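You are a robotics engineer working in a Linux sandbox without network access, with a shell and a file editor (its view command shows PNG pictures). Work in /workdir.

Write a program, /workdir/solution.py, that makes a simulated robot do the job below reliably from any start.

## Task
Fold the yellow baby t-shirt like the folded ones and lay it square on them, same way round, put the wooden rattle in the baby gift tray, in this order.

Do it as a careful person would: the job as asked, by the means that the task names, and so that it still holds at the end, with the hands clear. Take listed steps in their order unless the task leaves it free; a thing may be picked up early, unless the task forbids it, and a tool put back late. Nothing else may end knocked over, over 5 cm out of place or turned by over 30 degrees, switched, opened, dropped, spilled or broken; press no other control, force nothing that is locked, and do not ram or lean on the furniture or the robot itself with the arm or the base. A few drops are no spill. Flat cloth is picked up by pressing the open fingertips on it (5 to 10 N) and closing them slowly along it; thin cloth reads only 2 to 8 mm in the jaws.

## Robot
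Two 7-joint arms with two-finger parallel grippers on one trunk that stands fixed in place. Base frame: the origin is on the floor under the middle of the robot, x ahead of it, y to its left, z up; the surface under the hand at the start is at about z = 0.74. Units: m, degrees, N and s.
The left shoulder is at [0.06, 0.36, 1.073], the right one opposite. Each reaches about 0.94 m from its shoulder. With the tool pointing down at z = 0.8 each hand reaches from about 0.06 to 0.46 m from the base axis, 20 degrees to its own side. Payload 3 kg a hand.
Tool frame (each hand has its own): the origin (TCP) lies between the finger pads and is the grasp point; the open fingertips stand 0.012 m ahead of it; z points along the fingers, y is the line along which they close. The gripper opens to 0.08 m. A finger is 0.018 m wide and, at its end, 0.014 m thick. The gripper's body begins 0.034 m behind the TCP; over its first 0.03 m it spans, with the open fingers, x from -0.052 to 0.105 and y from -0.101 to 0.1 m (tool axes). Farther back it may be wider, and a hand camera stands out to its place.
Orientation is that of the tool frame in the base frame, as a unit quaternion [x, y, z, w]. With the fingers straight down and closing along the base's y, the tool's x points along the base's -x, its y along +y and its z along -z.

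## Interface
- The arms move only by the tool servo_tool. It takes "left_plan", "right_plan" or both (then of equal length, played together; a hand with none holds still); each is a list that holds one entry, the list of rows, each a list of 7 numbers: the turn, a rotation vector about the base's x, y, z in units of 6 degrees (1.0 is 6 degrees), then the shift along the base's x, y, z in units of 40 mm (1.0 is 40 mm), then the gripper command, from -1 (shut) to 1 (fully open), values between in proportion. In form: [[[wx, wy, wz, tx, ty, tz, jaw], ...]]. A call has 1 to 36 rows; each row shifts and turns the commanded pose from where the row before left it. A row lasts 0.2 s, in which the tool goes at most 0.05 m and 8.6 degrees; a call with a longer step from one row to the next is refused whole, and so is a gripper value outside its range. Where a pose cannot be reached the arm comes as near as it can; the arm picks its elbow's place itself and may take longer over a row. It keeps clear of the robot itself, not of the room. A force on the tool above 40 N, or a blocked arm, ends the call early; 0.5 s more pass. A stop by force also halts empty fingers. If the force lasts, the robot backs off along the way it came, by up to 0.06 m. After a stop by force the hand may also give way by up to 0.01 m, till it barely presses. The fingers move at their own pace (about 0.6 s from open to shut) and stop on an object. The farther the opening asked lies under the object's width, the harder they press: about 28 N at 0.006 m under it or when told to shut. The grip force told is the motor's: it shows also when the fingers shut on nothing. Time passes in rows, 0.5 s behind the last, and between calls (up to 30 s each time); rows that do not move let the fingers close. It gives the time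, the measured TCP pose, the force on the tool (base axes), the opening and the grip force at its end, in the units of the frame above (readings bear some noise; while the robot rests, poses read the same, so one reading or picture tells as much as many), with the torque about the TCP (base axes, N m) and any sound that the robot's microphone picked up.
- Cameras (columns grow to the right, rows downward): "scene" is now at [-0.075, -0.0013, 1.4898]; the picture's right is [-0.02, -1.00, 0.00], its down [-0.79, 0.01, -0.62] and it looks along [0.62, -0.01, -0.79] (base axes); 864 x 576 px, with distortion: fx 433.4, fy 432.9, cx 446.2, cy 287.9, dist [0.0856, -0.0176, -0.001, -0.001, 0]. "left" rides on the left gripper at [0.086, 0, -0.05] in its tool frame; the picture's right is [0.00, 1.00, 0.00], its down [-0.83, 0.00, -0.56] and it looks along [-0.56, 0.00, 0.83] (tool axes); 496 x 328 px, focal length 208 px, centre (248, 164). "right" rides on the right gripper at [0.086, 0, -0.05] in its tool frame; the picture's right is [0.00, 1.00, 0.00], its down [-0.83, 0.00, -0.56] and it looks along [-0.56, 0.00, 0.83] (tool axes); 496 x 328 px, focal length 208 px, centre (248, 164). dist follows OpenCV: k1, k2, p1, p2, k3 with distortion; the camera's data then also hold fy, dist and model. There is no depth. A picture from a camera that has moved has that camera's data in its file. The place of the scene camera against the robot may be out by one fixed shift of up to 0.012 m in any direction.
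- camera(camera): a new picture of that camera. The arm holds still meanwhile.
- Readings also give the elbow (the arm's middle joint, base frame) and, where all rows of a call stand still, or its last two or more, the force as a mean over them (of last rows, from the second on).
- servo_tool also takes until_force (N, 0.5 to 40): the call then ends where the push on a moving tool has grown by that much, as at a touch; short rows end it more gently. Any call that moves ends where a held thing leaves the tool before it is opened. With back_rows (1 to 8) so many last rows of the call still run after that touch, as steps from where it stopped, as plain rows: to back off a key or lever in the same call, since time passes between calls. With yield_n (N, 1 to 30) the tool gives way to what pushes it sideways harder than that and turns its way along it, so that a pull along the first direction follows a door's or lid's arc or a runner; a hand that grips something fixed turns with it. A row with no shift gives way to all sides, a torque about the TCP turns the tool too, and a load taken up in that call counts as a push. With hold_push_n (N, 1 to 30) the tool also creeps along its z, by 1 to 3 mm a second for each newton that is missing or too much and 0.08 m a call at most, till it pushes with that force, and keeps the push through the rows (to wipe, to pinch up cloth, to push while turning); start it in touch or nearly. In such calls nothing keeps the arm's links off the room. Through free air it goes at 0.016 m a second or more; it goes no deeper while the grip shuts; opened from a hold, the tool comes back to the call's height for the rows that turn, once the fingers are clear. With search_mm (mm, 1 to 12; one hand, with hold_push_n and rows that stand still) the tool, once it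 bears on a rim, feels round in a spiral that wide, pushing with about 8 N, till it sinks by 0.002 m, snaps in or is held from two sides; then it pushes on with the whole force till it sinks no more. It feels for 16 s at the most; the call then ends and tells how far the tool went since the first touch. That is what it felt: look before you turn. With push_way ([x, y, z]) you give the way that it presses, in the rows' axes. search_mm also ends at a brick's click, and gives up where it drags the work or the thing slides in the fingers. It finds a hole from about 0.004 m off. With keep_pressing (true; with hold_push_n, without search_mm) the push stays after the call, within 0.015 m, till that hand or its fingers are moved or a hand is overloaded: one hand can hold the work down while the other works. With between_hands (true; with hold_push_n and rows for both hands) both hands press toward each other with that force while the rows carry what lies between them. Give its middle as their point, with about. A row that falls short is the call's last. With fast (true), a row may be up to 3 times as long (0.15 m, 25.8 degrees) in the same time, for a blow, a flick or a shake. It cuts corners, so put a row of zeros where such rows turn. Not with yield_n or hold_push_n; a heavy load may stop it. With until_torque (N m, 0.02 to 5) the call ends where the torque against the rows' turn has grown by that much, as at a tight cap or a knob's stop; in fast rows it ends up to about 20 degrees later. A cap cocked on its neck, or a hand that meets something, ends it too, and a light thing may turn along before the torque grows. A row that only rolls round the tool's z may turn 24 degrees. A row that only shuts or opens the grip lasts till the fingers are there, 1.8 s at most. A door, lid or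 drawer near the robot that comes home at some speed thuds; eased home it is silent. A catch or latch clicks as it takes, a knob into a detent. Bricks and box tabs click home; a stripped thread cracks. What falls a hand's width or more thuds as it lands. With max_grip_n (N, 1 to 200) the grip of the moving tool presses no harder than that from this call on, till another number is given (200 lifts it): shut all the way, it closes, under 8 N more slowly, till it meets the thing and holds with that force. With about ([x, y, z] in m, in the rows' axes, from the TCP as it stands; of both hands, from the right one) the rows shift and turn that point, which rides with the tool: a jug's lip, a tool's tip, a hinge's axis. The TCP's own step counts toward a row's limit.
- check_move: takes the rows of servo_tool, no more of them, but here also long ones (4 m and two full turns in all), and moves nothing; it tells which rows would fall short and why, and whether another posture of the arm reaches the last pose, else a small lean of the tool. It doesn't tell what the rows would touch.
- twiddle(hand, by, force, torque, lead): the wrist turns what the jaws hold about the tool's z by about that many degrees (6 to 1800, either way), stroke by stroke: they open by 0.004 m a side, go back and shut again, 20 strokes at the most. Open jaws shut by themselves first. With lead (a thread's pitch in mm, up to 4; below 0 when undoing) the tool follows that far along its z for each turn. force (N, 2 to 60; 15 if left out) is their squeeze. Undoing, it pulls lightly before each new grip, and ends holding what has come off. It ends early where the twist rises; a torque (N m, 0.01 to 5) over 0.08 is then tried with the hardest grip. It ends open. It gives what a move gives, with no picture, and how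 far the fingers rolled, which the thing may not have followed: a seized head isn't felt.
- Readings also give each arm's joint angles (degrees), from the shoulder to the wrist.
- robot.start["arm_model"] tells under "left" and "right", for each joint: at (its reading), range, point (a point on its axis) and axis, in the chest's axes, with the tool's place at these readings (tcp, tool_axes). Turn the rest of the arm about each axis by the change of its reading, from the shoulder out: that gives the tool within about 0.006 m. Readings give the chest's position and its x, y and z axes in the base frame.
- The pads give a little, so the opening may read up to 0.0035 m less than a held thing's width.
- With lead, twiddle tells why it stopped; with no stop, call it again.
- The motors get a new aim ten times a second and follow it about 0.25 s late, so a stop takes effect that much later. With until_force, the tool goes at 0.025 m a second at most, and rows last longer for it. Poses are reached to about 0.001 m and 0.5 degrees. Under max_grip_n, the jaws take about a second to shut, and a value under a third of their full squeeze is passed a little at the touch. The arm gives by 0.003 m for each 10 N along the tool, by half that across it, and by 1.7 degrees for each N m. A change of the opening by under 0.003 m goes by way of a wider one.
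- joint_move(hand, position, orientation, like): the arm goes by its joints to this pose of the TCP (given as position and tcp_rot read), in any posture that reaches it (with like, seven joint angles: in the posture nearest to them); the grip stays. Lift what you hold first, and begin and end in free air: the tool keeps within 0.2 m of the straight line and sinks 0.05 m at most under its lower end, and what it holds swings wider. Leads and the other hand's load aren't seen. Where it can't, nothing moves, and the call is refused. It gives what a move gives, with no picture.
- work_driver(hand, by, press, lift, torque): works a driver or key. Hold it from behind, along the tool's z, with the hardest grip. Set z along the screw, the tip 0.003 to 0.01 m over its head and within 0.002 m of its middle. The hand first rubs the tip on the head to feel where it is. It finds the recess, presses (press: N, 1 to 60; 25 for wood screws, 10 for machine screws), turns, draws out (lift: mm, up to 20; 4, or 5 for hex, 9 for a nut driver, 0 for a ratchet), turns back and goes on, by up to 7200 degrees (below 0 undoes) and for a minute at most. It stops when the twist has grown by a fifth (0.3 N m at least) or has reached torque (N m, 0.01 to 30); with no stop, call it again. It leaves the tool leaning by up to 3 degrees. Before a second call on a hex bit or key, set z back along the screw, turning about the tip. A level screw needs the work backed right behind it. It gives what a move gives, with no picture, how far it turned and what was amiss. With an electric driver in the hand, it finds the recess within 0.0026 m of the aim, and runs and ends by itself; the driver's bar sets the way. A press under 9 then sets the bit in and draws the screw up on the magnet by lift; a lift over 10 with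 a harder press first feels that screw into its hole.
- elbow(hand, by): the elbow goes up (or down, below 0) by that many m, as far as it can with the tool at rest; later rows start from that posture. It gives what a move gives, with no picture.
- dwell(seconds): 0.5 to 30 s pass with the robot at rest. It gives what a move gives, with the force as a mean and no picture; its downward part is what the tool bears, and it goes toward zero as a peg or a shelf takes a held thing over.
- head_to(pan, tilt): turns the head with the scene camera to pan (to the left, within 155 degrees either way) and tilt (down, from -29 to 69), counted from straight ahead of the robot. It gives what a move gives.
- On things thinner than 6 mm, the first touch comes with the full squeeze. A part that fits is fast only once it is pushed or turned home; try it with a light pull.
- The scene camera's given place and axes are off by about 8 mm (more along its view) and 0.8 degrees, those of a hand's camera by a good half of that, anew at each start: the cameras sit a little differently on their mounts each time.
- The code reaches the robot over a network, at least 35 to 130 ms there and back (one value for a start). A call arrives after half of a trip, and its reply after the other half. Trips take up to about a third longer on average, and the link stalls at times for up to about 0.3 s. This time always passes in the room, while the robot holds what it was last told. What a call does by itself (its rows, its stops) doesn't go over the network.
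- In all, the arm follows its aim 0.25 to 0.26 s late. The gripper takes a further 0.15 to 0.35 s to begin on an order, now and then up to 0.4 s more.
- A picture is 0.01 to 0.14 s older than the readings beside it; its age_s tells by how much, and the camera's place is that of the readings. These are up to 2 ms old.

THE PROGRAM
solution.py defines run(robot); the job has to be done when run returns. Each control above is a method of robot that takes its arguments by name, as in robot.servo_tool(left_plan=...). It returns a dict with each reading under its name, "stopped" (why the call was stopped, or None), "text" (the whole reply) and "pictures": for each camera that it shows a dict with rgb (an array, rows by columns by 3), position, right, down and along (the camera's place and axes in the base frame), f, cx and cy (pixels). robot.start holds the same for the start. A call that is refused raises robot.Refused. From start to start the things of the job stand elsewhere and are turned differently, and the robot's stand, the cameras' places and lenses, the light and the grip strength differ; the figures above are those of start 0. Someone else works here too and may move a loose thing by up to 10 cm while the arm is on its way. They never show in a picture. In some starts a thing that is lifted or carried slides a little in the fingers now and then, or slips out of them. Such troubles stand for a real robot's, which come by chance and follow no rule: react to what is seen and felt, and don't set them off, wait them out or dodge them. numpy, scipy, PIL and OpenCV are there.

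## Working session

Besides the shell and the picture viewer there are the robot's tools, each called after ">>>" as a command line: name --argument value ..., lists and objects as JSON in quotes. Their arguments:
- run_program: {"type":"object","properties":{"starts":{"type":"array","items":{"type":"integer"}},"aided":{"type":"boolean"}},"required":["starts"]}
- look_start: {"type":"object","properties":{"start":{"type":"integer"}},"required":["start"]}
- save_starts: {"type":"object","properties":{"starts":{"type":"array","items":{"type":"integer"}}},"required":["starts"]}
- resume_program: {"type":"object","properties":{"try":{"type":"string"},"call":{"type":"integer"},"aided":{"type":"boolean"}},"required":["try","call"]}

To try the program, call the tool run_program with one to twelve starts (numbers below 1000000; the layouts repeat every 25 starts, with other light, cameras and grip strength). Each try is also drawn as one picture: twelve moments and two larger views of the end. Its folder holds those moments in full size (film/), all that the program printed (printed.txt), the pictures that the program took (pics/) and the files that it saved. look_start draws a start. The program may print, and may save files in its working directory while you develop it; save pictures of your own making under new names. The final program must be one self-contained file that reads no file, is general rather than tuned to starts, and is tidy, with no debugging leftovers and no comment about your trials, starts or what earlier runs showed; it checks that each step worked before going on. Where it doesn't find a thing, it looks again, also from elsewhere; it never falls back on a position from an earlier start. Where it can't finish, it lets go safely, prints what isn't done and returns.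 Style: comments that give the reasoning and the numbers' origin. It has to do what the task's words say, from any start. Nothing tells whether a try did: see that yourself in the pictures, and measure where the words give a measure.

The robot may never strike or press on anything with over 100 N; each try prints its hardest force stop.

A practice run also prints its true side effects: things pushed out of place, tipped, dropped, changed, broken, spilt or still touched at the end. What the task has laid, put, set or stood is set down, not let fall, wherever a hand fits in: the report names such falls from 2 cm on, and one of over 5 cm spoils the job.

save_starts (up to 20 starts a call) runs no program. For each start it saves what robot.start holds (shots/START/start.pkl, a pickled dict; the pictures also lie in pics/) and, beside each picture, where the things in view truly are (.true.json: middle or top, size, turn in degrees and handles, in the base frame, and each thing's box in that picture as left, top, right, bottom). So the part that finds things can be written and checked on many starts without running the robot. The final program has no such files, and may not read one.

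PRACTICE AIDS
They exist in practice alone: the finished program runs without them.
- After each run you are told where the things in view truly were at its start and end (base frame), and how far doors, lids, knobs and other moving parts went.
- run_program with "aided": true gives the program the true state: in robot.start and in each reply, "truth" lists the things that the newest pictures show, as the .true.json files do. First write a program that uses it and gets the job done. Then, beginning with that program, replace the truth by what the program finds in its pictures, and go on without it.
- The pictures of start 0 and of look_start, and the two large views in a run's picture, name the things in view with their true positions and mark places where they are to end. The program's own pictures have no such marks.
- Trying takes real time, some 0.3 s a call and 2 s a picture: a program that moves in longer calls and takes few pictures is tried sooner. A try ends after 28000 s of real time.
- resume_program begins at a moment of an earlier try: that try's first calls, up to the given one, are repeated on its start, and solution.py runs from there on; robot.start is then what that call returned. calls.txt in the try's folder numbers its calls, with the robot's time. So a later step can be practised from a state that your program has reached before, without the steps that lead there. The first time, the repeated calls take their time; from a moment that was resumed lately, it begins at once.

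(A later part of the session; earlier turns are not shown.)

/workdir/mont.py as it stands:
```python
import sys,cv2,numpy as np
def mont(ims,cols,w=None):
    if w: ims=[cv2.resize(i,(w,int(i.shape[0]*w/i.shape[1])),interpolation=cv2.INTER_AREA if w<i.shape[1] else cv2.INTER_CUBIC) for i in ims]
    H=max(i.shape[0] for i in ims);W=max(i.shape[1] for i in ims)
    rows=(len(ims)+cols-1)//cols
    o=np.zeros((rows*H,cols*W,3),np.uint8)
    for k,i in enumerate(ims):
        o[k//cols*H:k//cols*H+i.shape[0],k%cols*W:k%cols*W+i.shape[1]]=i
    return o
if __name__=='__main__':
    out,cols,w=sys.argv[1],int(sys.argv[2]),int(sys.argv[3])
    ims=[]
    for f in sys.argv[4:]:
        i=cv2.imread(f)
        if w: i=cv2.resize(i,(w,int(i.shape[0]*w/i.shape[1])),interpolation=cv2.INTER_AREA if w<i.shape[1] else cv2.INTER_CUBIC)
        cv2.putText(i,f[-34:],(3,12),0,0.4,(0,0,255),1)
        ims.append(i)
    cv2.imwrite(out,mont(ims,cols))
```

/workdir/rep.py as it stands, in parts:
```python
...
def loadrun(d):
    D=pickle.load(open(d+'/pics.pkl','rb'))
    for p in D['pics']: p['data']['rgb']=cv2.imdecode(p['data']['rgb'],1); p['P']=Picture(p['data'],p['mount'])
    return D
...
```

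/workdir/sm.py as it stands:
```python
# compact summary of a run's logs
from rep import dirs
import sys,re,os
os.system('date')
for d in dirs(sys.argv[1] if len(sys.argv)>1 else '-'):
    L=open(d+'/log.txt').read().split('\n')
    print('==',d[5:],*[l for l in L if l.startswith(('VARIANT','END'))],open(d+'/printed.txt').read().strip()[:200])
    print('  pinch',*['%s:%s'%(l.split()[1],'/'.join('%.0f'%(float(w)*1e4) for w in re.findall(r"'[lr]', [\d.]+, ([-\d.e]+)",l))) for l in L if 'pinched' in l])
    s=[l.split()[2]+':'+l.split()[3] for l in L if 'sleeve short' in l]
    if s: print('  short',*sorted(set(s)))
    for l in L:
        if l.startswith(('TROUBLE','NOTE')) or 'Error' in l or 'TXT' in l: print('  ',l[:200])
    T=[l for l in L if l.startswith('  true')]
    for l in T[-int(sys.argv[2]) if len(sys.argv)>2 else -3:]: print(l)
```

>>> run_program --starts '[2005,9001,200,202,203,204,206,208,209,210,211,212]' --aided true

```text
start 2005: the program ran to its end; ended at 711 s after 293 calls; force stops 0; side effects: none; picture: runs/044_start2005/film.png
truly, at the start (base frame, m): yellow baby t-shirt middle [0.516, -0.098, 0.762], its own corners (two of the hem, then the upper outer ends) [[0.433, -0.159, 0.742], [0.488, -0.156, 0.76], [0.585, -0.201, 0.743], [0.505, 0.001, 0.755]], the middle of its top edge [0.591, -0.152, 0.749], 26% lying open; wooden rattle middle [0.8, 0.051, 0.76], turned 61.0 degrees; tray top [0.47, 0.104, 0.745], turned -70.0 degrees; folded baby t-shirt middle [0.522, 0.121, 0.775], turned -69.0 degrees; folded baby t-shirt middle [0.522, 0.127, 0.755], turned -70.0 degrees; long lavender rose middle [0.646, 0.318, 0.754], turned 180.0 degrees; short lavender rose middle [0.524, 0.362, 0.754], turned 0.0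 degrees; handle peg middle [0.515, -0.581, 0.771], turned -90.0 degrees; baby gift tray middle [0.47, 0.104, 0.751], turned -70.0 degrees; long divider middle [0.7, -0.569, 0.768], turned 0.0 degrees; long lavender rose middle [0.646, 0.407, 0.754], turned 180.0 degrees; short divider middle [0.625, -0.605, 0.768], turned 0.0 degrees; peg block middle [0.515, -0.605, 0.757], turned -90.0 degrees; short lavender rose middle [0.524, 0.452, 0.754], turned 0.0 degrees; handle peg middle [0.515, -0.629, 0.771], turned -90.0 degrees; divider stand middle [0.7, -0.605, 0.749], turned 0.0 degrees
truly, at the end (base frame, m): yellow baby t-shirt middle [0.552, -0.245, 0.747], its own corners (two of the hem, then the upper outer ends) [[0.514, -0.436, 0.742], [0.678, -0.368, 0.745], [0.532, -0.157, 0.746], [0.379, -0.211, 0.749]], the middle of its top edge [0.545, -0.083, 0.753], 71% lying open; wooden rattle middle [0.8, 0.051, 0.76], turned 61.0 degrees; tray top [0.47, 0.105, 0.745], turned -70.0 degrees; eight-sided vase middle [0.5, 0.69, 0.84], turned -67.0 degrees; long lavender rose middle [0.646, 0.407, 0.754], turned 180.0 degrees; short lavender rose middle [0.524, 0.512, 0.754], turned 0.0 degrees; short lavender rose middle [0.524, 0.452, 0.754], turned 0.0 degrees; short lavender rose middle [0.524, 0.572, 0.754], turned 0.0 degrees; long lavender rose middle [0.646, 0.318, 0.754], turned 180.0 degrees; stem grid middle [0.342, 0.69, 0.774], turned -67.0 degrees; short lavender rose middle [0.524, 0.362, 0.754], turned 0.0 degrees; bow collar middle [0.68, 0.69, 0.755], turned 90.0 degrees; long divider middle [0.7, -0.569, 0.768], turned 0.0 degrees; handle peg middle [0.515, -0.581, 0.771], turned -90.0 degrees; short divider middle [0.625, -0.605, 0.768],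 turned 0.0 degrees

start 9001: the program ran to its end; ended at 751 s after 305 calls; force stops 0; side effects: none; picture: runs/044_start9001/film.png
truly, at the start (base frame, m): yellow baby t-shirt middle [0.587, -0.08, 0.761], its own corners (two of the hem, then the upper outer ends) [[0.524, -0.158, 0.742], [0.575, -0.144, 0.761], [0.679, -0.161, 0.743], [0.551, 0.013, 0.741]], the middle of its top edge [0.673, -0.11, 0.748], 27% lying open; wooden rattle middle [0.831, 0.087, 0.76], turned 116.0 degrees; tray top [0.583, 0.19, 0.745], turned -97.0 degrees; folded baby t-shirt middle [0.637, 0.182, 0.775], turned -96.0 degrees; folded baby t-shirt middle [0.637, 0.177, 0.755], turned -97.0 degrees; baby gift tray middle [0.583, 0.19, 0.751], turned -97.0 degrees; long lavender rose middle [0.796, 0.368, 0.754], turned 180.0 degrees; long lavender rose middle [0.796, 0.457, 0.754], turned 180.0 degrees; short lavender rose middle [0.674, 0.412, 0.754], turned 0.0 degrees; short lavender rose middle [0.674, 0.502, 0.754], turned 0.0 degrees
truly, at the end (base frame, m): yellow baby t-shirt middle [0.562, -0.169, 0.744], its own corners (two of the hem, then the upper outer ends) [[0.754, -0.269, 0.747], [0.719, -0.042, 0.749], [0.432, -0.021, 0.742], [0.51, -0.373, 0.748]], the middle of its top edge [0.406, -0.186, 0.742], 94% lying open; wooden rattle middle [0.831, 0.087, 0.76], turned 116.0 degrees; tray top [0.583, 0.19, 0.745], turned -97.0 degrees; long lavender rose middle [0.796, 0.457, 0.754], turned 180.0 degrees; stem grid middle [0.492, 0.74, 0.774], turned -67.0 degrees; long lavender rose middle [0.796, 0.368, 0.754], turned 180.0 degrees; eight-sided vase middle [0.65, 0.74, 0.84], turned -67.0 degrees; short lavender rose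 middle [0.674, 0.502, 0.754], turned 0.0 degrees; short lavender rose middle [0.674, 0.562, 0.754], turned 0.0 degrees; short lavender rose middle [0.674, 0.412, 0.754], turned 0.0 degrees; handle peg middle [0.665, -0.531, 0.771], turned -90.0 degrees; short lavender rose middle [0.674, 0.622, 0.754], turned 0.0 degrees; baby gift tray middle [0.583, 0.19, 0.751], turned -97.0 degrees

start 200: the program ran to its end; ended at 544 s after 239 calls; force stops 0; side effects: none; picture: runs/044_start200/film.png
truly, at the start (base frame, m): yellow baby t-shirt middle [0.489, -0.143, 0.761], its own corners (two of the hem, then the upper outer ends) [[0.415, -0.211, 0.742], [0.467, -0.204, 0.761], [0.567, -0.237, 0.743], [0.467, -0.045, 0.741]], the middle of its top edge [0.569, -0.186, 0.748], 26% lying open; wooden rattle middle [0.734, 0.141, 0.76], turned -70.0 degrees; tray top [0.482, 0.197, 0.745], turned -91.0 degrees; folded baby t-shirt middle [0.537, 0.195, 0.775], turned -90.0 degrees; folded baby t-shirt middle [0.537, 0.194, 0.755], turned -91.0 degrees; baby gift tray middle [0.482, 0.197, 0.751], turned -91.0 degrees; long lavender rose middle [0.696, 0.368, 0.754], turned 180.0 degrees; handle peg middle [0.565, -0.531, 0.771], turned -90.0 degrees; long lavender rose middle [0.696, 0.457, 0.754], turned 180.0 degrees; long divider middle [0.75, -0.519, 0.768], turned 0.0 degrees; short divider middle [0.675, -0.555, 0.768], turned 0.0 degrees; peg block middle [0.565, -0.555, 0.757], turned -90.0 degrees; handle peg middle [0.565, -0.579, 0.771], turned -90.0 degrees; short lavender rose middle [0.574, 0.412, 0.754], turned 0.0 degrees; divider stand middle [0.75, -0.555, 0.749], turned 0.0 degrees; short divider middle [0.75, -0.591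, 0.768], turned 0.0 degrees
truly, at the end (base frame, m): yellow baby t-shirt middle [0.514, -0.174, 0.743], its own corners (two of the hem, then the upper outer ends) [[0.697, -0.055, 0.743], [0.684, -0.301, 0.747], [0.418, -0.366, 0.748], [0.439, 0.03, 0.744]], the middle of its top edge [0.356, -0.163, 0.742], 98% lying open; wooden rattle middle [0.734, 0.141, 0.76], turned -70.0 degrees; tray top [0.482, 0.197, 0.745], turned -91.0 degrees; handle peg middle [0.565, -0.531, 0.771], turned -90.0 degrees; handle peg middle [0.565, -0.579, 0.771], turned -90.0 degrees; long lavender rose middle [0.696, 0.457, 0.754], turned 180.0 degrees; peg block middle [0.565, -0.555, 0.757], turned -90.0 degrees; long lavender rose middle [0.696, 0.368, 0.754], turned 180.0 degrees; eight-sided vase middle [0.55, 0.74, 0.84], turned -68.0 degrees; short divider middle [0.675, -0.555, 0.768], turned 0.0 degrees; short lavender rose middle [0.574, 0.502, 0.754], turned 0.0 degrees; short lavender rose middle [0.575, 0.562, 0.754], turned 0.0 degrees; short lavender rose middle [0.574, 0.412, 0.754], turned 0.0 degrees; stem grid middle [0.392, 0.74, 0.774], turned -68.0 degrees; short lavender rose middle [0.575, 0.622, 0.754], turned 0.0 degrees; long divider middle [0.75, -0.519, 0.768], turned 0.0 degrees

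start 202: the program ran to its end; ended at 387 s after 191 calls; force stops 0; side effects: bg tee is still touched; picture: runs/044_start202/film.png
truly, at the start (base frame, m): yellow baby t-shirt middle [0.453, 0.011, 0.761], its own corners (two of the hem, then the upper outer ends) [[0.389, -0.067, 0.742], [0.44, -0.053, 0.761], [0.544, -0.071, 0.743], [0.418, 0.105, 0.741]], the middle of its top edge [0.539, -0.02, 0.748], 26% lying open; wooden rattle middle [0.785, 0.337, 0.76], turned -87.0 degrees; tray top [0.482, 0.29, 0.745], turned -82.0 degrees; folded baby t-shirt middle [0.537, 0.296, 0.775], turned -81.0 degrees; folded baby t-shirt middle [0.538, 0.301, 0.755], turned -82.0 degrees; baby gift tray middle [0.482, 0.29, 0.751], turned -82.0 degrees; long lavender rose middle [0.646, 0.518, 0.754], turned 180.0 degrees; handle peg middle [0.515, -0.381, 0.771], turned -90.0 degrees; long divider middle [0.7, -0.369, 0.768], turned 0.0 degrees; short divider middle [0.625, -0.405, 0.768], turned 0.0 degrees; short lavender rose middle [0.525, 0.562, 0.754], turned 0.0 degrees; peg block middle [0.515, -0.405, 0.757], turned -90.0 degrees; handle peg middle [0.515, -0.429, 0.771], turned -90.0 degrees; long lavender rose middle [0.646, 0.607, 0.754], turned 180.0 degrees; divider stand middle [0.7, -0.405, 0.749], turned 0.0 degrees; short divider middle [0.775, -0.405, 0.768], turned 0.0 degrees
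truly, at the end (base frame, m): yellow baby t-shirt middle [0.483, -0.408, 0.848], its own corners (two of the hem, then the upper outer ends) [[0.544, -0.452, 0.766], [0.57, -0.288, 0.742], [0.541, -0.339, 0.744], [0.436, -0.479, 1.027]], the middle of its top edge [0.494, -0.483, 0.884], 23% lying open; wooden rattle middle [0.785, 0.337, 0.76], turned -87.0 degrees; tray top [0.482, 0.29, 0.745], turned -82.0 degrees; handle peg middle [0.516, -0.429, 0.771], turned -90.0 degrees; long lavender rose middle [0.646, 0.518, 0.754], turned 180.0 degrees; peg block middle [0.515, -0.405, 0.757], turned -90.0 degrees; long lavender rose middle [0.646, 0.607, 0.754], turned 180.0 degrees; short lavender rose middle [0.525, 0.562, 0.754], turned 0.0 degrees; short divider middle [0.625, -0.406, 0.768], turned 0.0 degrees; folded baby t-shirt middle [0.537, 0.296, 0.775], turned -81.0 degrees; folded baby t-shirt middle [0.538, 0.301, 0.755], turned -82.0 degrees; short lavender rose middle [0.525, 0.652, 0.754], turned 0.0 degrees; baby gift tray middle [0.482, 0.29, 0.751], turned -82.0 degrees; short divider middle [0.7, -0.441, 0.768], turned 0.0 degrees; short lavender rose middle [0.525, 0.712, 0.754], turned 0.0 degrees; long divider middle [0.7, -0.37, 0.768], turned 0.0 degrees

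start 203: the program ran to its end; ended at 516 s after 218 calls; force stops 0; side effects: none; picture: runs/044_start203/film.png
truly, at the start (base frame, m): yellow baby t-shirt middle [0.539, -0.177, 0.761], its own corners (two of the hem, then the upper outer ends) [[0.479, -0.258, 0.742], [0.529, -0.241, 0.761], [0.634, -0.255, 0.743], [0.499, -0.085, 0.741]], the middle of its top edge [0.626, -0.204, 0.748], 27% lying open; wooden rattle middle [0.826, 0.136, 0.76], turned 147.0 degrees; tray top [0.482, 0.084, 0.745], turned -96.0 degrees; folded baby t-shirt middle [0.536, 0.077, 0.775], turned -95.0 degrees; long lavender rose middle [0.696, 0.268, 0.754], turned 180.0 degrees; folded baby t-shirt middle [0.536, 0.073, 0.755], turned -96.0 degrees; short lavender rose middle [0.574, 0.312, 0.754], turned 0.0 degrees; baby gift tray middle [0.482, 0.084, 0.751], turned -96.0 degrees; long lavender rose middle [0.696, 0.357, 0.754], turned 180.0 degrees; short lavender rose middle [0.574, 0.402, 0.754], turned 0.0 degrees; short lavender rose middle [0.574, 0.462, 0.754], turned 0.0 degrees
truly, at the end (base frame, m): yellow baby t-shirt middle [0.539, -0.207, 0.744], its own corners (two of the hem, then the upper outer ends) [[0.606, -0.14, 0.755], [0.68, -0.376, 0.75], [0.404, -0.369, 0.744], [0.49, -0.107, 0.741]], the middle of its top edge [0.398, -0.153, 0.742], 84% lying open; wooden rattle middle [0.826, 0.136, 0.76], turned 147.0 degrees; tray top [0.484, 0.09, 0.745], turned -95.0 degrees; eight-sided vase middle [0.55, 0.64, 0.84], turned -68.0 degrees; handle peg middle [0.565, -0.631, 0.771], turned -90.0 degrees; stem grid middle [0.392, 0.64, 0.774], turned -68.0 degrees; long lavender rose middle [0.696, 0.357, 0.754],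 turned 180.0 degrees; handle peg middle [0.565, -0.679, 0.771], turned -90.0 degrees; peg block middle [0.565, -0.655, 0.757], turned -90.0 degrees; short lavender rose middle [0.575, 0.522, 0.754], turned 0.0 degrees; short lavender rose middle [0.574, 0.462, 0.754], turned 0.0 degrees; short lavender rose middle [0.574, 0.402, 0.754], turned 0.0 degrees; long lavender rose middle [0.696, 0.268, 0.754], turned 180.0 degrees; short divider middle [0.675, -0.655, 0.768], turned 0.0 degrees; short lavender rose middle [0.574, 0.312, 0.754], turned 0.0 degrees; long divider middle [0.75, -0.619, 0.768], turned 0.0 degrees

start 204: the program ran to its end; ended at 674 s after 296 calls; force stops 0; side effects: none; picture: runs/044_start204/film.png
truly, at the start (base frame, m): yellow baby t-shirt middle [0.494, -0.116, 0.761], its own corners (two of the hem, then the upper outer ends) [[0.41, -0.171, 0.742], [0.463, -0.173, 0.761], [0.556, -0.222, 0.743], [0.49, -0.016, 0.741]], the middle of its top edge [0.567, -0.172, 0.748], 27% lying open; wooden rattle middle [0.783, 0.171, 0.76], turned 179.0 degrees; tray top [0.476, 0.18, 0.745], turned -86.0 degrees; folded baby t-shirt middle [0.531, 0.182, 0.775], turned -86.0 degrees; folded baby t-shirt middle [0.533, 0.185, 0.755], turned -87.0 degrees; baby gift tray middle [0.476, 0.18, 0.751], turned -86.0 degrees; long lavender rose middle [0.696, 0.368, 0.754], turned 180.0 degrees; long lavender rose middle [0.696, 0.457, 0.754], turned 180.0 degrees; short lavender rose middle [0.574, 0.412, 0.754], turned 0.0 degrees; handle peg middle [0.565, -0.531, 0.771], turned -90.0 degrees; short lavender rose middle [0.574, 0.502, 0.754], turned 0.0 degrees; peg block middle [0.565, -0.555, 0.757], turned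 -90.0 degrees; handle peg middle [0.565, -0.579, 0.771], turned -90.0 degrees
truly, at the end (base frame, m): yellow baby t-shirt middle [0.533, -0.15, 0.745], its own corners (two of the hem, then the upper outer ends) [[0.606, -0.084, 0.742], [0.66, -0.332, 0.747], [0.385, -0.301, 0.746], [0.477, -0.044, 0.742]], the middle of its top edge [0.398, -0.084, 0.742], 83% lying open; wooden rattle middle [0.783, 0.171, 0.76], turned 179.0 degrees; tray top [0.476, 0.18, 0.745], turned -86.0 degrees; long lavender rose middle [0.696, 0.457, 0.754], turned 180.0 degrees; long lavender rose middle [0.696, 0.368, 0.754], turned 180.0 degrees; eight-sided vase middle [0.55, 0.74, 0.84], turned -68.0 degrees; short lavender rose middle [0.574, 0.502, 0.754], turned 0.0 degrees; short lavender rose middle [0.575, 0.562, 0.754], turned 0.0 degrees; short lavender rose middle [0.574, 0.412, 0.754], turned 0.0 degrees; stem grid middle [0.392, 0.74, 0.774], turned -68.0 degrees; short lavender rose middle [0.575, 0.622, 0.754], turned 0.0 degrees; folded baby t-shirt middle [0.531, 0.182, 0.775], turned -86.0 degrees; folded baby t-shirt middle [0.533, 0.185, 0.755], turned -87.0 degrees; handle peg middle [0.565, -0.531, 0.771], turned -90.0 degrees; baby gift tray middle [0.476, 0.18, 0.751], turned -86.0 degrees

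start 206: the program ran to its end; ended at 694 s after 292 calls; force stops 0; side effects: none; picture: runs/044_start206/film.png
truly, at the start (base frame, m): yellow baby t-shirt middle [0.467, -0.232, 0.761], its own corners (two of the hem, then the upper outer ends) [[0.44, -0.328, 0.742], [0.481, -0.295, 0.761], [0.583, -0.27, 0.743], [0.397, -0.16, 0.741]], the middle of its top edge [0.558, -0.226, 0.748], 27% lying open; wooden rattle middle [0.739, 0.199, 0.76], turned 69.0 degrees; tray top [0.463, 0.083, 0.745], turned -86.0 degrees; short lavender rose middle [0.524, 0.362, 0.754], turned 0.0 degrees; long lavender rose middle [0.646, 0.318, 0.754], turned 180.0 degrees; long lavender rose middle [0.646, 0.407, 0.754], turned 180.0 degrees; short lavender rose middle [0.524, 0.452, 0.754], turned 0.0 degrees; short lavender rose middle [0.525, 0.512, 0.754], turned 0.0 degrees; folded baby t-shirt middle [0.518, 0.085, 0.775], turned -86.0 degrees; handle peg middle [0.515, -0.581, 0.771], turned -90.0 degrees; long divider middle [0.7, -0.569, 0.768], turned 0.0 degrees; folded baby t-shirt middle [0.52, 0.088, 0.755], turned -87.0 degrees; short divider middle [0.625, -0.605, 0.768], turned 0.0 degrees; short lavender rose middle [0.525, 0.572, 0.754], turned 0.0 degrees; baby gift tray middle [0.463, 0.083, 0.751], turned -86.0 degrees; peg block middle [0.515, -0.605, 0.757], turned -90.0 degrees
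truly, at the end (base frame, m): yellow baby t-shirt middle [0.501, -0.282, 0.744], its own corners (two of the hem, then the upper outer ends) [[0.645, -0.116, 0.748], [0.698, -0.354, 0.748], [0.472, -0.495, 0.745], [0.375, -0.118, 0.749]], the middle of its top edge [0.35, -0.325, 0.745], 94% lying open; wooden rattle middle [0.739, 0.199, 0.76], turned 69.0 degrees; tray top [0.463, 0.083, 0.745], turned -86.0 degrees; eight-sided vase middle [0.5, 0.69, 0.84], turned -68.0 degrees; long lavender rose middle [0.646, 0.407, 0.754], turned 180.0 degrees; short lavender rose middle [0.525, 0.512, 0.754], turned 0.0 degrees; short lavender rose middle [0.524, 0.452, 0.754], turned 0.0 degrees; short lavender rose middle [0.525, 0.572, 0.754], turned 0.0 degrees; long lavender rose middle [0.646, 0.318, 0.754], turned 180.0 degrees; stem grid middle [0.342, 0.69, 0.774], turned -68.0 degrees; short lavender rose middle [0.524, 0.362, 0.754], turned 0.0 degrees; handle peg middle [0.515, -0.581, 0.771], turned -90.0 degrees; bow collar middle [0.68, 0.69, 0.755], turned 90.0 degrees; long divider middle [0.7, -0.571, 0.768], turned 0.0 degrees; short divider middle [0.625, -0.605, 0.768], turned 0.0 degrees; peg block middle [0.515, -0.605, 0.757], turned -90.0 degrees

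start 208: the program ran to its end; ended at 502 s after 213 calls; force stops 0; side effects: none; picture: runs/044_start208/film.png
truly, at the start (base frame, m): yellow baby t-shirt middle [0.508, -0.05, 0.761], its own corners (two of the hem, then the upper outer ends) [[0.429, -0.112, 0.742], [0.481, -0.11, 0.761], [0.579, -0.151, 0.743], [0.496, 0.049, 0.741]], the middle of its top edge [0.585, -0.101, 0.748], 27% lying open; wooden rattle middle [0.76, 0.211, 0.76], turned -73.0 degrees; tray top [0.44, 0.212, 0.745], turned -104.0 degrees; folded baby t-shirt middle [0.493, 0.197, 0.775], turned -103.0 degrees; folded baby t-shirt middle [0.492, 0.189, 0.755], turned -104.0 degrees; long lavender rose middle [0.646, 0.418, 0.754], turned 180.0 degrees; baby gift tray middle [0.44, 0.212, 0.751], turned -104.0 degrees; long lavender rose middle [0.646, 0.507, 0.754], turned 180.0 degrees; short lavender rose middle [0.524, 0.462, 0.754], turned 0.0 degrees; short lavender rose middle [0.525, 0.552, 0.754], turned 0.0 degrees; handle peg middle [0.515, -0.481, 0.771], turned -90.0 degrees; long divider middle [0.7, -0.469, 0.768], turned 0.0 degrees; peg block middle [0.515, -0.505, 0.757], turned -90.0 degrees
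truly, at the end (base frame, m): yellow baby t-shirt middle [0.518, -0.187, 0.744], its own corners (two of the hem, then the upper outer ends) [[0.693, -0.056, 0.749], [0.682, -0.273, 0.751], [0.44, -0.383, 0.754], [0.434, 0.01, 0.747]], the middle of its top edge [0.358, -0.19, 0.744], 96% lying open; wooden rattle middle [0.76, 0.211, 0.76], turned -73.0 degrees; tray top [0.44, 0.212, 0.745], turned -104.0 degrees; handle peg middle [0.515, -0.481, 0.771], turned -90.0 degrees; handle peg middle [0.515, -0.529, 0.771], turned -90.0 degrees; long lavender rose middle [0.646, 0.507, 0.754], turned 180.0 degrees; peg block middle [0.515, -0.505, 0.757], turned -90.0 degrees; long lavender rose middle [0.646, 0.418, 0.754], turned 180.0 degrees; short divider middle [0.625, -0.505, 0.768], turned 0.0 degrees; short lavender rose middle [0.524, 0.462, 0.754], turned 0.0 degrees; short lavender rose middle [0.525, 0.552, 0.754], turned 0.0 degrees; short lavender rose middle [0.525, 0.612, 0.754], turned 0.0 degrees; short divider middle [0.7, -0.541, 0.768], turned 0.0 degrees; long divider middle [0.701, -0.469, 0.768], turned 0.0 degrees; eight-sided vase middle [0.5, 0.79, 0.84], turned -68.0 degrees; short lavender rose middle [0.525, 0.672, 0.754], turned 0.0 degrees

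start 209: the program ran to its end; ended at 721 s after 310 calls; force stops 0; side effects: none; picture: runs/044_start209/film.png
truly, at the start (base frame, m): yellow baby t-shirt middle [0.462, -0.128, 0.761], its own corners (two of the hem, then the upper outer ends) [[0.383, -0.191, 0.742], [0.436, -0.188, 0.761], [0.534, -0.228, 0.743], [0.447, -0.03, 0.741]], the middle of its top edge [0.539, -0.177, 0.748], 27% lying open; wooden rattle middle [0.735, 0.072, 0.76], turned 179.0 degrees; tray top [0.423, 0.119, 0.745], turned -91.0 degrees; folded baby t-shirt middle [0.477, 0.116, 0.775], turned -91.0 degrees; folded baby t-shirt middle [0.477, 0.116, 0.755], turned -92.0 degrees; baby gift tray middle [0.423, 0.119, 0.751], turned -91.0 degrees; long lavender rose middle [0.646, 0.318, 0.754], turned 180.0 degrees; short lavender rose middle [0.524, 0.362, 0.754], turned 0.0 degrees; handle peg middle [0.515, -0.581, 0.771], turned -90.0 degrees; long divider middle [0.7, -0.569, 0.768], turned 0.0 degrees; long lavender rose middle [0.646, 0.407, 0.754], turned 180.0 degrees; short divider middle [0.625, -0.605, 0.768], turned 0.0 degrees; peg block middle [0.515, -0.605, 0.757], turned -90.0 degrees; handle peg middle [0.515, -0.629, 0.771], turned -90.0 degrees; divider stand middle [0.7, -0.605, 0.749], turned 0.0 degrees; short lavender rose middle [0.524, 0.452, 0.754], turned 0.0 degrees
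truly, at the end (base frame, m): yellow baby t-shirt middle [0.613, -0.232, 0.756], its own corners (two of the hem, then the upper outer ends) [[0.681, -0.424, 0.747], [0.524, -0.336, 0.751], [0.557, -0.185, 0.758], [0.54, -0.279, 0.741]], the middle of its top edge [0.591, -0.079, 0.742], 38% lying open; wooden rattle middle [0.735, 0.072, 0.76], turned 179.0 degrees; tray top [0.423, 0.119, 0.745], turned -91.0 degrees; eight-sided vase middle [0.5, 0.69, 0.84], turned -68.0 degrees; long lavender rose middle [0.646, 0.407, 0.754], turned 180.0 degrees; short lavender rose middle [0.525, 0.512, 0.754], turned 0.0 degrees; short lavender rose middle [0.524, 0.452, 0.754], turned 0.0 degrees; short lavender rose middle [0.525, 0.572, 0.754], turned 0.0 degrees; long lavender rose middle [0.646, 0.318, 0.754], turned 180.0 degrees; stem grid middle [0.342, 0.69, 0.774], turned -68.0 degrees; short lavender rose middle [0.524, 0.362, 0.754], turned 0.0 degrees; bow collar middle [0.68, 0.69, 0.755], turned 90.0 degrees; long divider middle [0.7, -0.569, 0.768], turned 0.0 degrees

start 210: the program ran to its end; ended at 559 s after 239 calls; force stops 0; side effects: none; picture: runs/044_start210/film.png
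truly, at the start (base frame, m): yellow baby t-shirt middle [0.424, -0.129, 0.761], its own corners (two of the hem, then the upper outer ends) [[0.362, -0.208, 0.742], [0.413, -0.193, 0.761], [0.517, -0.209, 0.743], [0.387, -0.036, 0.741]], the middle of its top edge [0.51, -0.159, 0.748], 27% lying open; wooden rattle middle [0.777, 0.127, 0.76], turned 122.0 degrees; tray top [0.492, 0.13, 0.745], turned -93.0 degrees; short lavender rose middle [0.524, 0.362, 0.754], turned 0.0 degrees; long lavender rose middle [0.646, 0.318, 0.754], turned 180.0 degrees; folded baby t-shirt middle [0.546, 0.126, 0.775], turned -92.0 degrees; folded baby t-shirt middle [0.546, 0.124, 0.755], turned -93.0 degrees; short lavender rose middle [0.524, 0.452, 0.754], turned 0.0 degrees; long lavender rose middle [0.646, 0.407, 0.754], turned 180.0 degrees; baby gift tray middle [0.492, 0.13, 0.751], turned -93.0 degrees; short lavender rose middle [0.525, 0.512, 0.754], turned 0.0 degrees; long divider middle [0.7, -0.569, 0.768], turned 0.0 degrees; handle peg middle [0.515, -0.581, 0.771], turned -90.0 degrees; short divider middle [0.625, -0.605, 0.768], turned 0.0 degrees; short lavender rose middle [0.525, 0.572, 0.754], turned 0.0 degrees; divider stand middle [0.7, -0.605, 0.749], turned 0.0 degrees
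truly, at the end (base frame, m): yellow baby t-shirt middle [0.502, -0.222, 0.743], its own corners (two of the hem, then the upper outer ends) [[0.665, -0.116, 0.757], [0.683, -0.344, 0.748], [0.421, -0.425, 0.741], [0.426, -0.021, 0.749]], the middle of its top edge [0.347, -0.222, 0.742], 98% lying open; wooden rattle middle [0.777, 0.127, 0.76], turned 122.0 degrees; tray top [0.492, 0.13, 0.745], turned -93.0 degrees; handle peg middle [0.515, -0.581, 0.771], turned -90.0 degrees; eight-sided vase middle [0.5, 0.69, 0.84], turned -68.0 degrees; handle peg middle [0.515, -0.629, 0.771], turned -90.0 degrees; long lavender rose middle [0.646, 0.407, 0.754], turned 180.0 degrees; peg block middle [0.515, -0.605, 0.757], turned -90.0 degrees; short lavender rose middle [0.525, 0.512, 0.754], turned 0.0 degrees; short lavender rose middle [0.524, 0.452, 0.754], turned 0.0 degrees; short lavender rose middle [0.525, 0.572, 0.754], turned 0.0 degrees; short divider middle [0.625, -0.605, 0.768], turned 0.0 degrees; long lavender rose middle [0.646, 0.318, 0.754], turned 180.0 degrees; stem grid middle [0.342, 0.69, 0.774], turned -68.0 degrees; short lavender rose middle [0.524, 0.362, 0.754], turned 0.0 degrees; long divider middle [0.7, -0.569, 0.768], turned 0.0 degrees

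start 211: the program ran to its end; ended at 734 s after 305 calls; force stops 0; side effects: none; picture: runs/044_start211/film.png
truly, at the start (base frame, m): yellow baby t-shirt middle [0.514, -0.185, 0.761], its own corners (two of the hem, then the upper outer ends) [[0.451, -0.263, 0.742], [0.502, -0.249, 0.761], [0.606, -0.266, 0.743], [0.478, -0.092, 0.741]], the middle of its top edge [0.6, -0.215, 0.748], 27% lying open; wooden rattle middle [0.744, 0.128, 0.76], turned -97.0 degrees; tray top [0.474, 0.055, 0.745], turned -92.0 degrees; long lavender rose middle [0.696, 0.268, 0.754], turned 180.0 degrees; short lavender rose middle [0.574, 0.312, 0.754], turned 0.0 degrees; folded baby t-shirt middle [0.528, 0.051, 0.775], turned -92.0 degrees; long lavender rose middle [0.696, 0.357, 0.754], turned 180.0 degrees; folded baby t-shirt middle [0.528, 0.05, 0.755], turned -93.0 degrees; short lavender rose middle [0.574, 0.402, 0.754], turned 0.0 degrees; baby gift tray middle [0.474, 0.055, 0.751], turned -92.0 degrees; short lavender rose middle [0.574, 0.462, 0.754], turned 0.0 degrees; short lavender rose middle [0.575, 0.522, 0.754], turned 0.0 degrees
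truly, at the end (base frame, m): yellow baby t-shirt middle [0.598, -0.351, 0.748], its own corners (two of the hem, then the upper outer ends) [[0.486, -0.228, 0.742], [0.555, -0.201, 0.745], [0.568, -0.446, 0.752], [0.511, -0.422, 0.741]], the middle of its top edge [0.709, -0.468, 0.742], 61% lying open; wooden rattle middle [0.744, 0.128, 0.76], turned -97.0 degrees; tray top [0.474, 0.055, 0.745], turned -92.0 degrees; eight-sided vase middle [0.55, 0.64, 0.84], turned -68.0 degrees; stem grid middle [0.392, 0.64, 0.774], turned -68.0 degrees; long lavender rose middle [0.696, 0.357, 0.754], turned 180.0 degrees; short lavender rose middle [0.575, 0.522, 0.754], turned 0.0 degrees; short lavender rose middle [0.574, 0.462, 0.754], turned 0.0 degrees; short lavender rose middle [0.574, 0.402, 0.754], turned 0.0 degrees; long lavender rose middle [0.696, 0.268, 0.754], turned 180.0 degrees; handle peg middle [0.565, -0.631, 0.771], turned -90.0 degrees; short lavender rose middle [0.574, 0.312, 0.754], turned 0.0 degrees; long divider middle [0.75, -0.619, 0.768], turned 0.0 degrees; short divider middle [0.675, -0.655, 0.768], turned 0.0 degrees; peg block middle [0.565, -0.655, 0.757], turned -90.0 degrees; bow collar middle [0.73, 0.64, 0.755], turned 90.0 degrees

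start 212: the program ran to its end; ended at 473 s after 208 calls; force stops 0; side effects: none; picture: runs/044_start212/film.png
truly, at the start (base frame, m): yellow baby t-shirt middle [0.488, -0.172, 0.761], its own corners (two of the hem, then the upper outer ends) [[0.456, -0.266, 0.742], [0.499, -0.236, 0.761], [0.603, -0.217, 0.743], [0.423, -0.096, 0.741]], the middle of its top edge [0.58, -0.171, 0.748], 26% lying open; wooden rattle middle [0.757, 0.217, 0.76], turned -159.0 degrees; tray top [0.454, 0.138, 0.745], turned -98.0 degrees; folded baby t-shirt middle [0.508, 0.129, 0.775], turned -98.0 degrees; folded baby t-shirt middle [0.508, 0.123, 0.755], turned -99.0 degrees; baby gift tray middle [0.454, 0.138, 0.751], turned -98.0 degrees; long lavender rose middle [0.646, 0.368, 0.754], turned 180.0 degrees; long lavender rose middle [0.646, 0.457, 0.754], turned 180.0 degrees; short lavender rose middle [0.524, 0.412, 0.754], turned 0.0 degrees; handle peg middle [0.515, -0.531, 0.771], turned -90.0 degrees; peg block middle [0.515, -0.555, 0.757], turned -90.0 degrees; handle peg middle [0.515, -0.579, 0.771], turned -90.0 degrees; long divider middle [0.7, -0.519, 0.768], turned 0.0 degrees; short divider middle [0.625, -0.555, 0.768], turned 0.0 degrees
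truly, at the end (base frame, m): yellow baby t-shirt middle [0.501, -0.228, 0.744], its own corners (two of the hem, then the upper outer ends) [[0.669, -0.089, 0.752], [0.685, -0.344, 0.745], [0.423, -0.429, 0.745], [0.418, -0.033, 0.748]], the middle of its top edge [0.343, -0.234, 0.744], 98% lying open; wooden rattle middle [0.757, 0.217, 0.76], turned -159.0 degrees; tray top [0.454, 0.138, 0.745], turned -98.0 degrees; handle peg middle [0.515, -0.531, 0.771], turned -90.0 degrees; handle peg middle [0.515, -0.579, 0.771], turned -90.0 degrees; long lavender rose middle [0.646, 0.457, 0.754], turned 180.0 degrees; peg block middle [0.515, -0.555, 0.757], turned -90.0 degrees; long lavender rose middle [0.646, 0.368, 0.754], turned 180.0 degrees; short divider middle [0.625, -0.555, 0.768], turned 0.0 degrees; short lavender rose middle [0.524, 0.502, 0.754], turned 0.0 degrees; eight-sided vase middle [0.5, 0.74, 0.84], turned -68.0 degrees; short lavender rose middle [0.525, 0.562, 0.754], turned 0.0 degrees; short lavender rose middle [0.524, 0.412, 0.754], turned 0.0 degrees; short lavender rose middle [0.525, 0.622, 0.754], turned 0.0 degrees; long divider middle [0.7, -0.521, 0.768], turned 0.0 degrees; short divider middle [0.7, -0.591, 0.768], turned 0.0 degrees
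```

```bash
cd /workdir && python3 sm.py 044 1 | grep -v "^  pinch\|^  true" | cut -c1-170; python3 m6.py 044 320 - 50 14
```

```text
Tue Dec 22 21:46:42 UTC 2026
== 044_start200 END 239 real 1807 
   TROUBLE 140 turn_over/pinch the fingers have not caught the cloth
     TXT 177 right hand out of reach, approached as far as the arm can: row 16 (row 16: joint 4 at its end (1 is at the shoulder); short by 0.007 m and 1.0 degrees)
   NOTE recovered
== 044_start202 END 191 real 1491 
     TXT 144 right hand out of reach, approached as far as the arm can: row 2 (row 2: the arm is stretched; short by 0.041 m and 2.0 degrees)
   TROUBLE 144  the right hand has not got to its goal
   TROUBLE 155  the yellow shirt cannot be seen whole
   TROUBLE 166  the yellow shirt cannot be seen whole
   TROUBLE 177  the yellow shirt cannot be seen whole
   TROUBLE 188  the yellow shirt cannot be seen whole
== 044_start203 END 218 real 1589 
  short 212:1
   NOTE recovered
== 044_start204 END 296 real 2028 
  short 249:1 257:1 272:1 280:1
   TROUBLE 141 turn_over/pinch the fingers have not caught the cloth
   TROUBLE 171 turn_over/pinch the fingers have not caught the cloth
     File "solution.py", line 1221, in sc     if _N[0] > 290: raise RuntimeError('enough')                     ^^^^^^^^^^^^^^^^^^^^^^^^^^^^ RuntimeError: enough
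== 044_start206 END 292 real 2324 
     File "solution.py", line 1221, in sc     if _N[0] > 290: raise RuntimeError('enough')                     ^^^^^^^^^^^^^^^^^^^^^^^^^^^^ RuntimeError: enough
== 044_start208 END 213 real 1554 
  short 207:1
     TXT 183 right hand out of reach, approached as far as the arm can: row 16 (row 16: the arm would meet the robot's body; short by 0.006 m and 1.0 degrees)
   TROUBLE 183 turn_over/pinch the left hand has not got to its goal
     TXT 191 right hand out of reach, approached as far as the arm can: row 17 (row 17: joint 4 at its end (1 is at the shoulder); short by 0.017 m and 3.0 degrees)
   NOTE recovered
== 044_start209 END 310 real 2453 
     File "solution.py", line 1221, in sc     if _N[0] > 290: raise RuntimeError('enough')                     ^^^^^^^^^^^^^^^^^^^^^^^^^^^^ RuntimeError: enough
== 044_start210 END 239 real 1894 
  short 233:1
   NOTE recovered
== 044_start211 END 305 real 2367 
     File "solution.py", line 1221, in sc     if _N[0] > 290: raise RuntimeError('enough')                     ^^^^^^^^^^^^^^^^^^^^^^^^^^^^ RuntimeError: enough
== 044_start212 END 208 real 1611 
  short 202:1
   NOTE recovered
== 044_start2005 END 293 real 2197 
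     File "solution.py", line 1221, in sc     if _N[0] > 290: raise RuntimeError('enough')                     ^^^^^^^^^^^^^^^^^^^^^^^^^^^^ RuntimeError: enough
== 044_start9001 END 305 real 2291 
     File "solution.py", line 1221, in sc     if _N[0] > 290: raise RuntimeError('enough')                     ^^^^^^^^^^^^^^^^^^^^^^^^^^^^ RuntimeError: enough/workdir/m2.py:6: RuntimeWarning: divide by zero encountered in scalar divide
  return np.clip(im*(215/np.percentile(im[...,2],95)),0,255).astype(np.uint8)
/workdir/m2.py:6: RuntimeWarning: invalid value encountered in multiply
  return np.clip(im*(215/np.percentile(im[...,2],95)),0,255).astype(np.uint8)
/workdir/m2.py:6: RuntimeWarning: invalid value encountered in cast
  return np.clip(im*(215/np.percentile(im[...,2],95)),0,255).astype(np.uint8)
```

View /workdir/v/c.jpg

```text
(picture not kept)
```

```bash
cd /workdir && grep -n "^   \. 1[234][0-9]\|pinched 1" runs/044_start202/log.txt | sed 's/q\[[^]]*\]//g' | cut -c1-200 | sed -n 5,26p; cat > t19.py <<'E'
from rep import *
D=loadrun(sys.argv[1]); lo,hi=map(int,sys.argv[2:4]); ims=[]
for p in D['pics']:
    if lo<=p['n']<=hi:
        im=cv2.resize(p['data']['rgb'][:,:,::-1],(480,320)); cv2.putText(im,'%d %s'%(p['n'],p['cam']),(2,14),0,0.5,(255,255,255),1); ims.append(im)
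cv2.imwrite('v/c.jpg',mont(ims,4))
E
python3 t19.py runs/044_start202 127 148
```

```text
117:   . 125 t 280.5 spread/pinch | l [ 0.445 -0.006  0.862] F[-1.0, -0.9, 1.0] w0.0398 g0.2  | r [ 0.684 -0.25   0.863] F[0.3, -0.9, 1.4] w0.0398 g0.0 
118:   . 127 t 282.1 spread/pinch | l [ 0.444 -0.005  0.775] F[-0.2, 0.0, -0.4] w0.0398 g0.0  | r [ 0.682 -0.252  0.775] F[-0.3, 0.5, -0.2] w0.0398 g0.1 
119:   . 128 t 283.5 spread/pinch | l [ 0.444 -0.007  0.763] F[-1.2, 0.5, -0.8] w0.0398 g0.1  | r [ 0.682 -0.253  0.762] F[0.0, 0.7, 0.2] w0.0398 g0.1 
120:   . 129 t 288.2 spread/pinch | l [ 0.447 -0.008  0.755] F[1.3, -1.0, 7.1] w0.0045 g9.7  | r [ 0.681 -0.251  0.756] F[-0.7, 1.0, 7.8] w0.0073 g6.2 
121:   . 130 t 290.1 spread/pinch | l [ 0.446 -0.008  0.755] F[1.1, -1.5, 6.6] w0.0041 g15.0  | r [ 0.681 -0.251  0.756] F[0.3, 0.5, 6.9] w0.0047 g17.2 
122:  pinched 130 ('l', 0.7549, 0.0041, 15.0) ('r', 0.7563, 0.0047, 17.2)
123:   . 131 t 291.8 open_up/spread | l [ 0.45  -0.012  0.817] F[0.9, -0.1, 1.3] w0.0041 g14.6  | r [ 0.676 -0.246  0.845] F[-0.7, 0.3, 0.5] w0.0045 g16.5 
124:   . 132 t 303.9 open_up/spread | l [ 0.449 -0.013  0.969] F[2.6, -2.0, 1.4] w0.0041 g14.2  | r [ 0.676 -0.245  1.129] F[-2.0, 2.2, -1.9] w0.0045 g16.4 
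125:   . 133 t 306.2 open_up/spread | l [0.499 0.093 1.101] F[-0.2, -1.4, -0.5] w0.004 g14.0  | r [ 0.5   -0.253  1.101] F[0.5, 0.9, -0.3] w0.0044 g16.0 
126:   . 134 t 307.7 open_up/spread | l [0.5   0.103 1.1  ] F[-0.2, -3.6, -0.7] w0.004 g14.5  | r [ 0.5   -0.264  1.101] F[0.6, 4.2, -0.9] w0.0044 g16.0 
127:   . 135 t 312.3 open_up/spread | l [0.659 0.096 0.77 ] F[-0.4, -1.5, 1.0] w0.004 g14.7  | r [ 0.66  -0.256  0.771] F[-0.3, 2.2, 0.6] w0.0044 g16.1 
128:   . 136 t 314.9 open_up/spread | l [0.659 0.096 0.9  ] F[-0.6, -1.0, 0.3] w0.0403 g0.0  | r [ 0.659 -0.255  0.899] F[-0.4, -0.4, 0.0] w0.0395 g0.0 
129:   . 137 t 318.0  | l [0.452 0.5   1.041] F[0.3, -0.6, -0.2] w0.0797 g0.0 
130:   . 138 t 320.5  | r [ 0.627 -0.079  1.055] F[-0.1, -0.2, -0.9] w0.0793 g0.0 
132:   . 140 t 322.3  | r [0.679 0.007 1.085] F[1.1, 0.9, 0.2] w0.0793 g0.1 
134:   . 142 t 324.4  | r [0.765 0.094 1.098] F[-1.3, 0.6, -0.7] w0.0793 g0.0 
137:   . 144 t 326.1  | r [0.795 0.117 1.098] F[-0.5, -0.1, -0.2] w0.0793 g0.0 
139:   . 145 t 327.3  | l [0.452 0.5   1.041] F[0.2, -0.3, 0.1] w0.0797 g0.0  | r [0.795 0.117 1.098] F[0.7, -0.3, 0.0] w0.0793 g0.1 
140:   . 146 t 332.3  | r [ 0.449 -0.499  1.041] F[-0.4, 0.1, 0.0] w0.0793 g0.1 
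141:   . 148 t 334.8  | r [ 0.665 -0.486  1.049] F[-0.3, -0.2, 1.0] w0.0793 g0.1 
```

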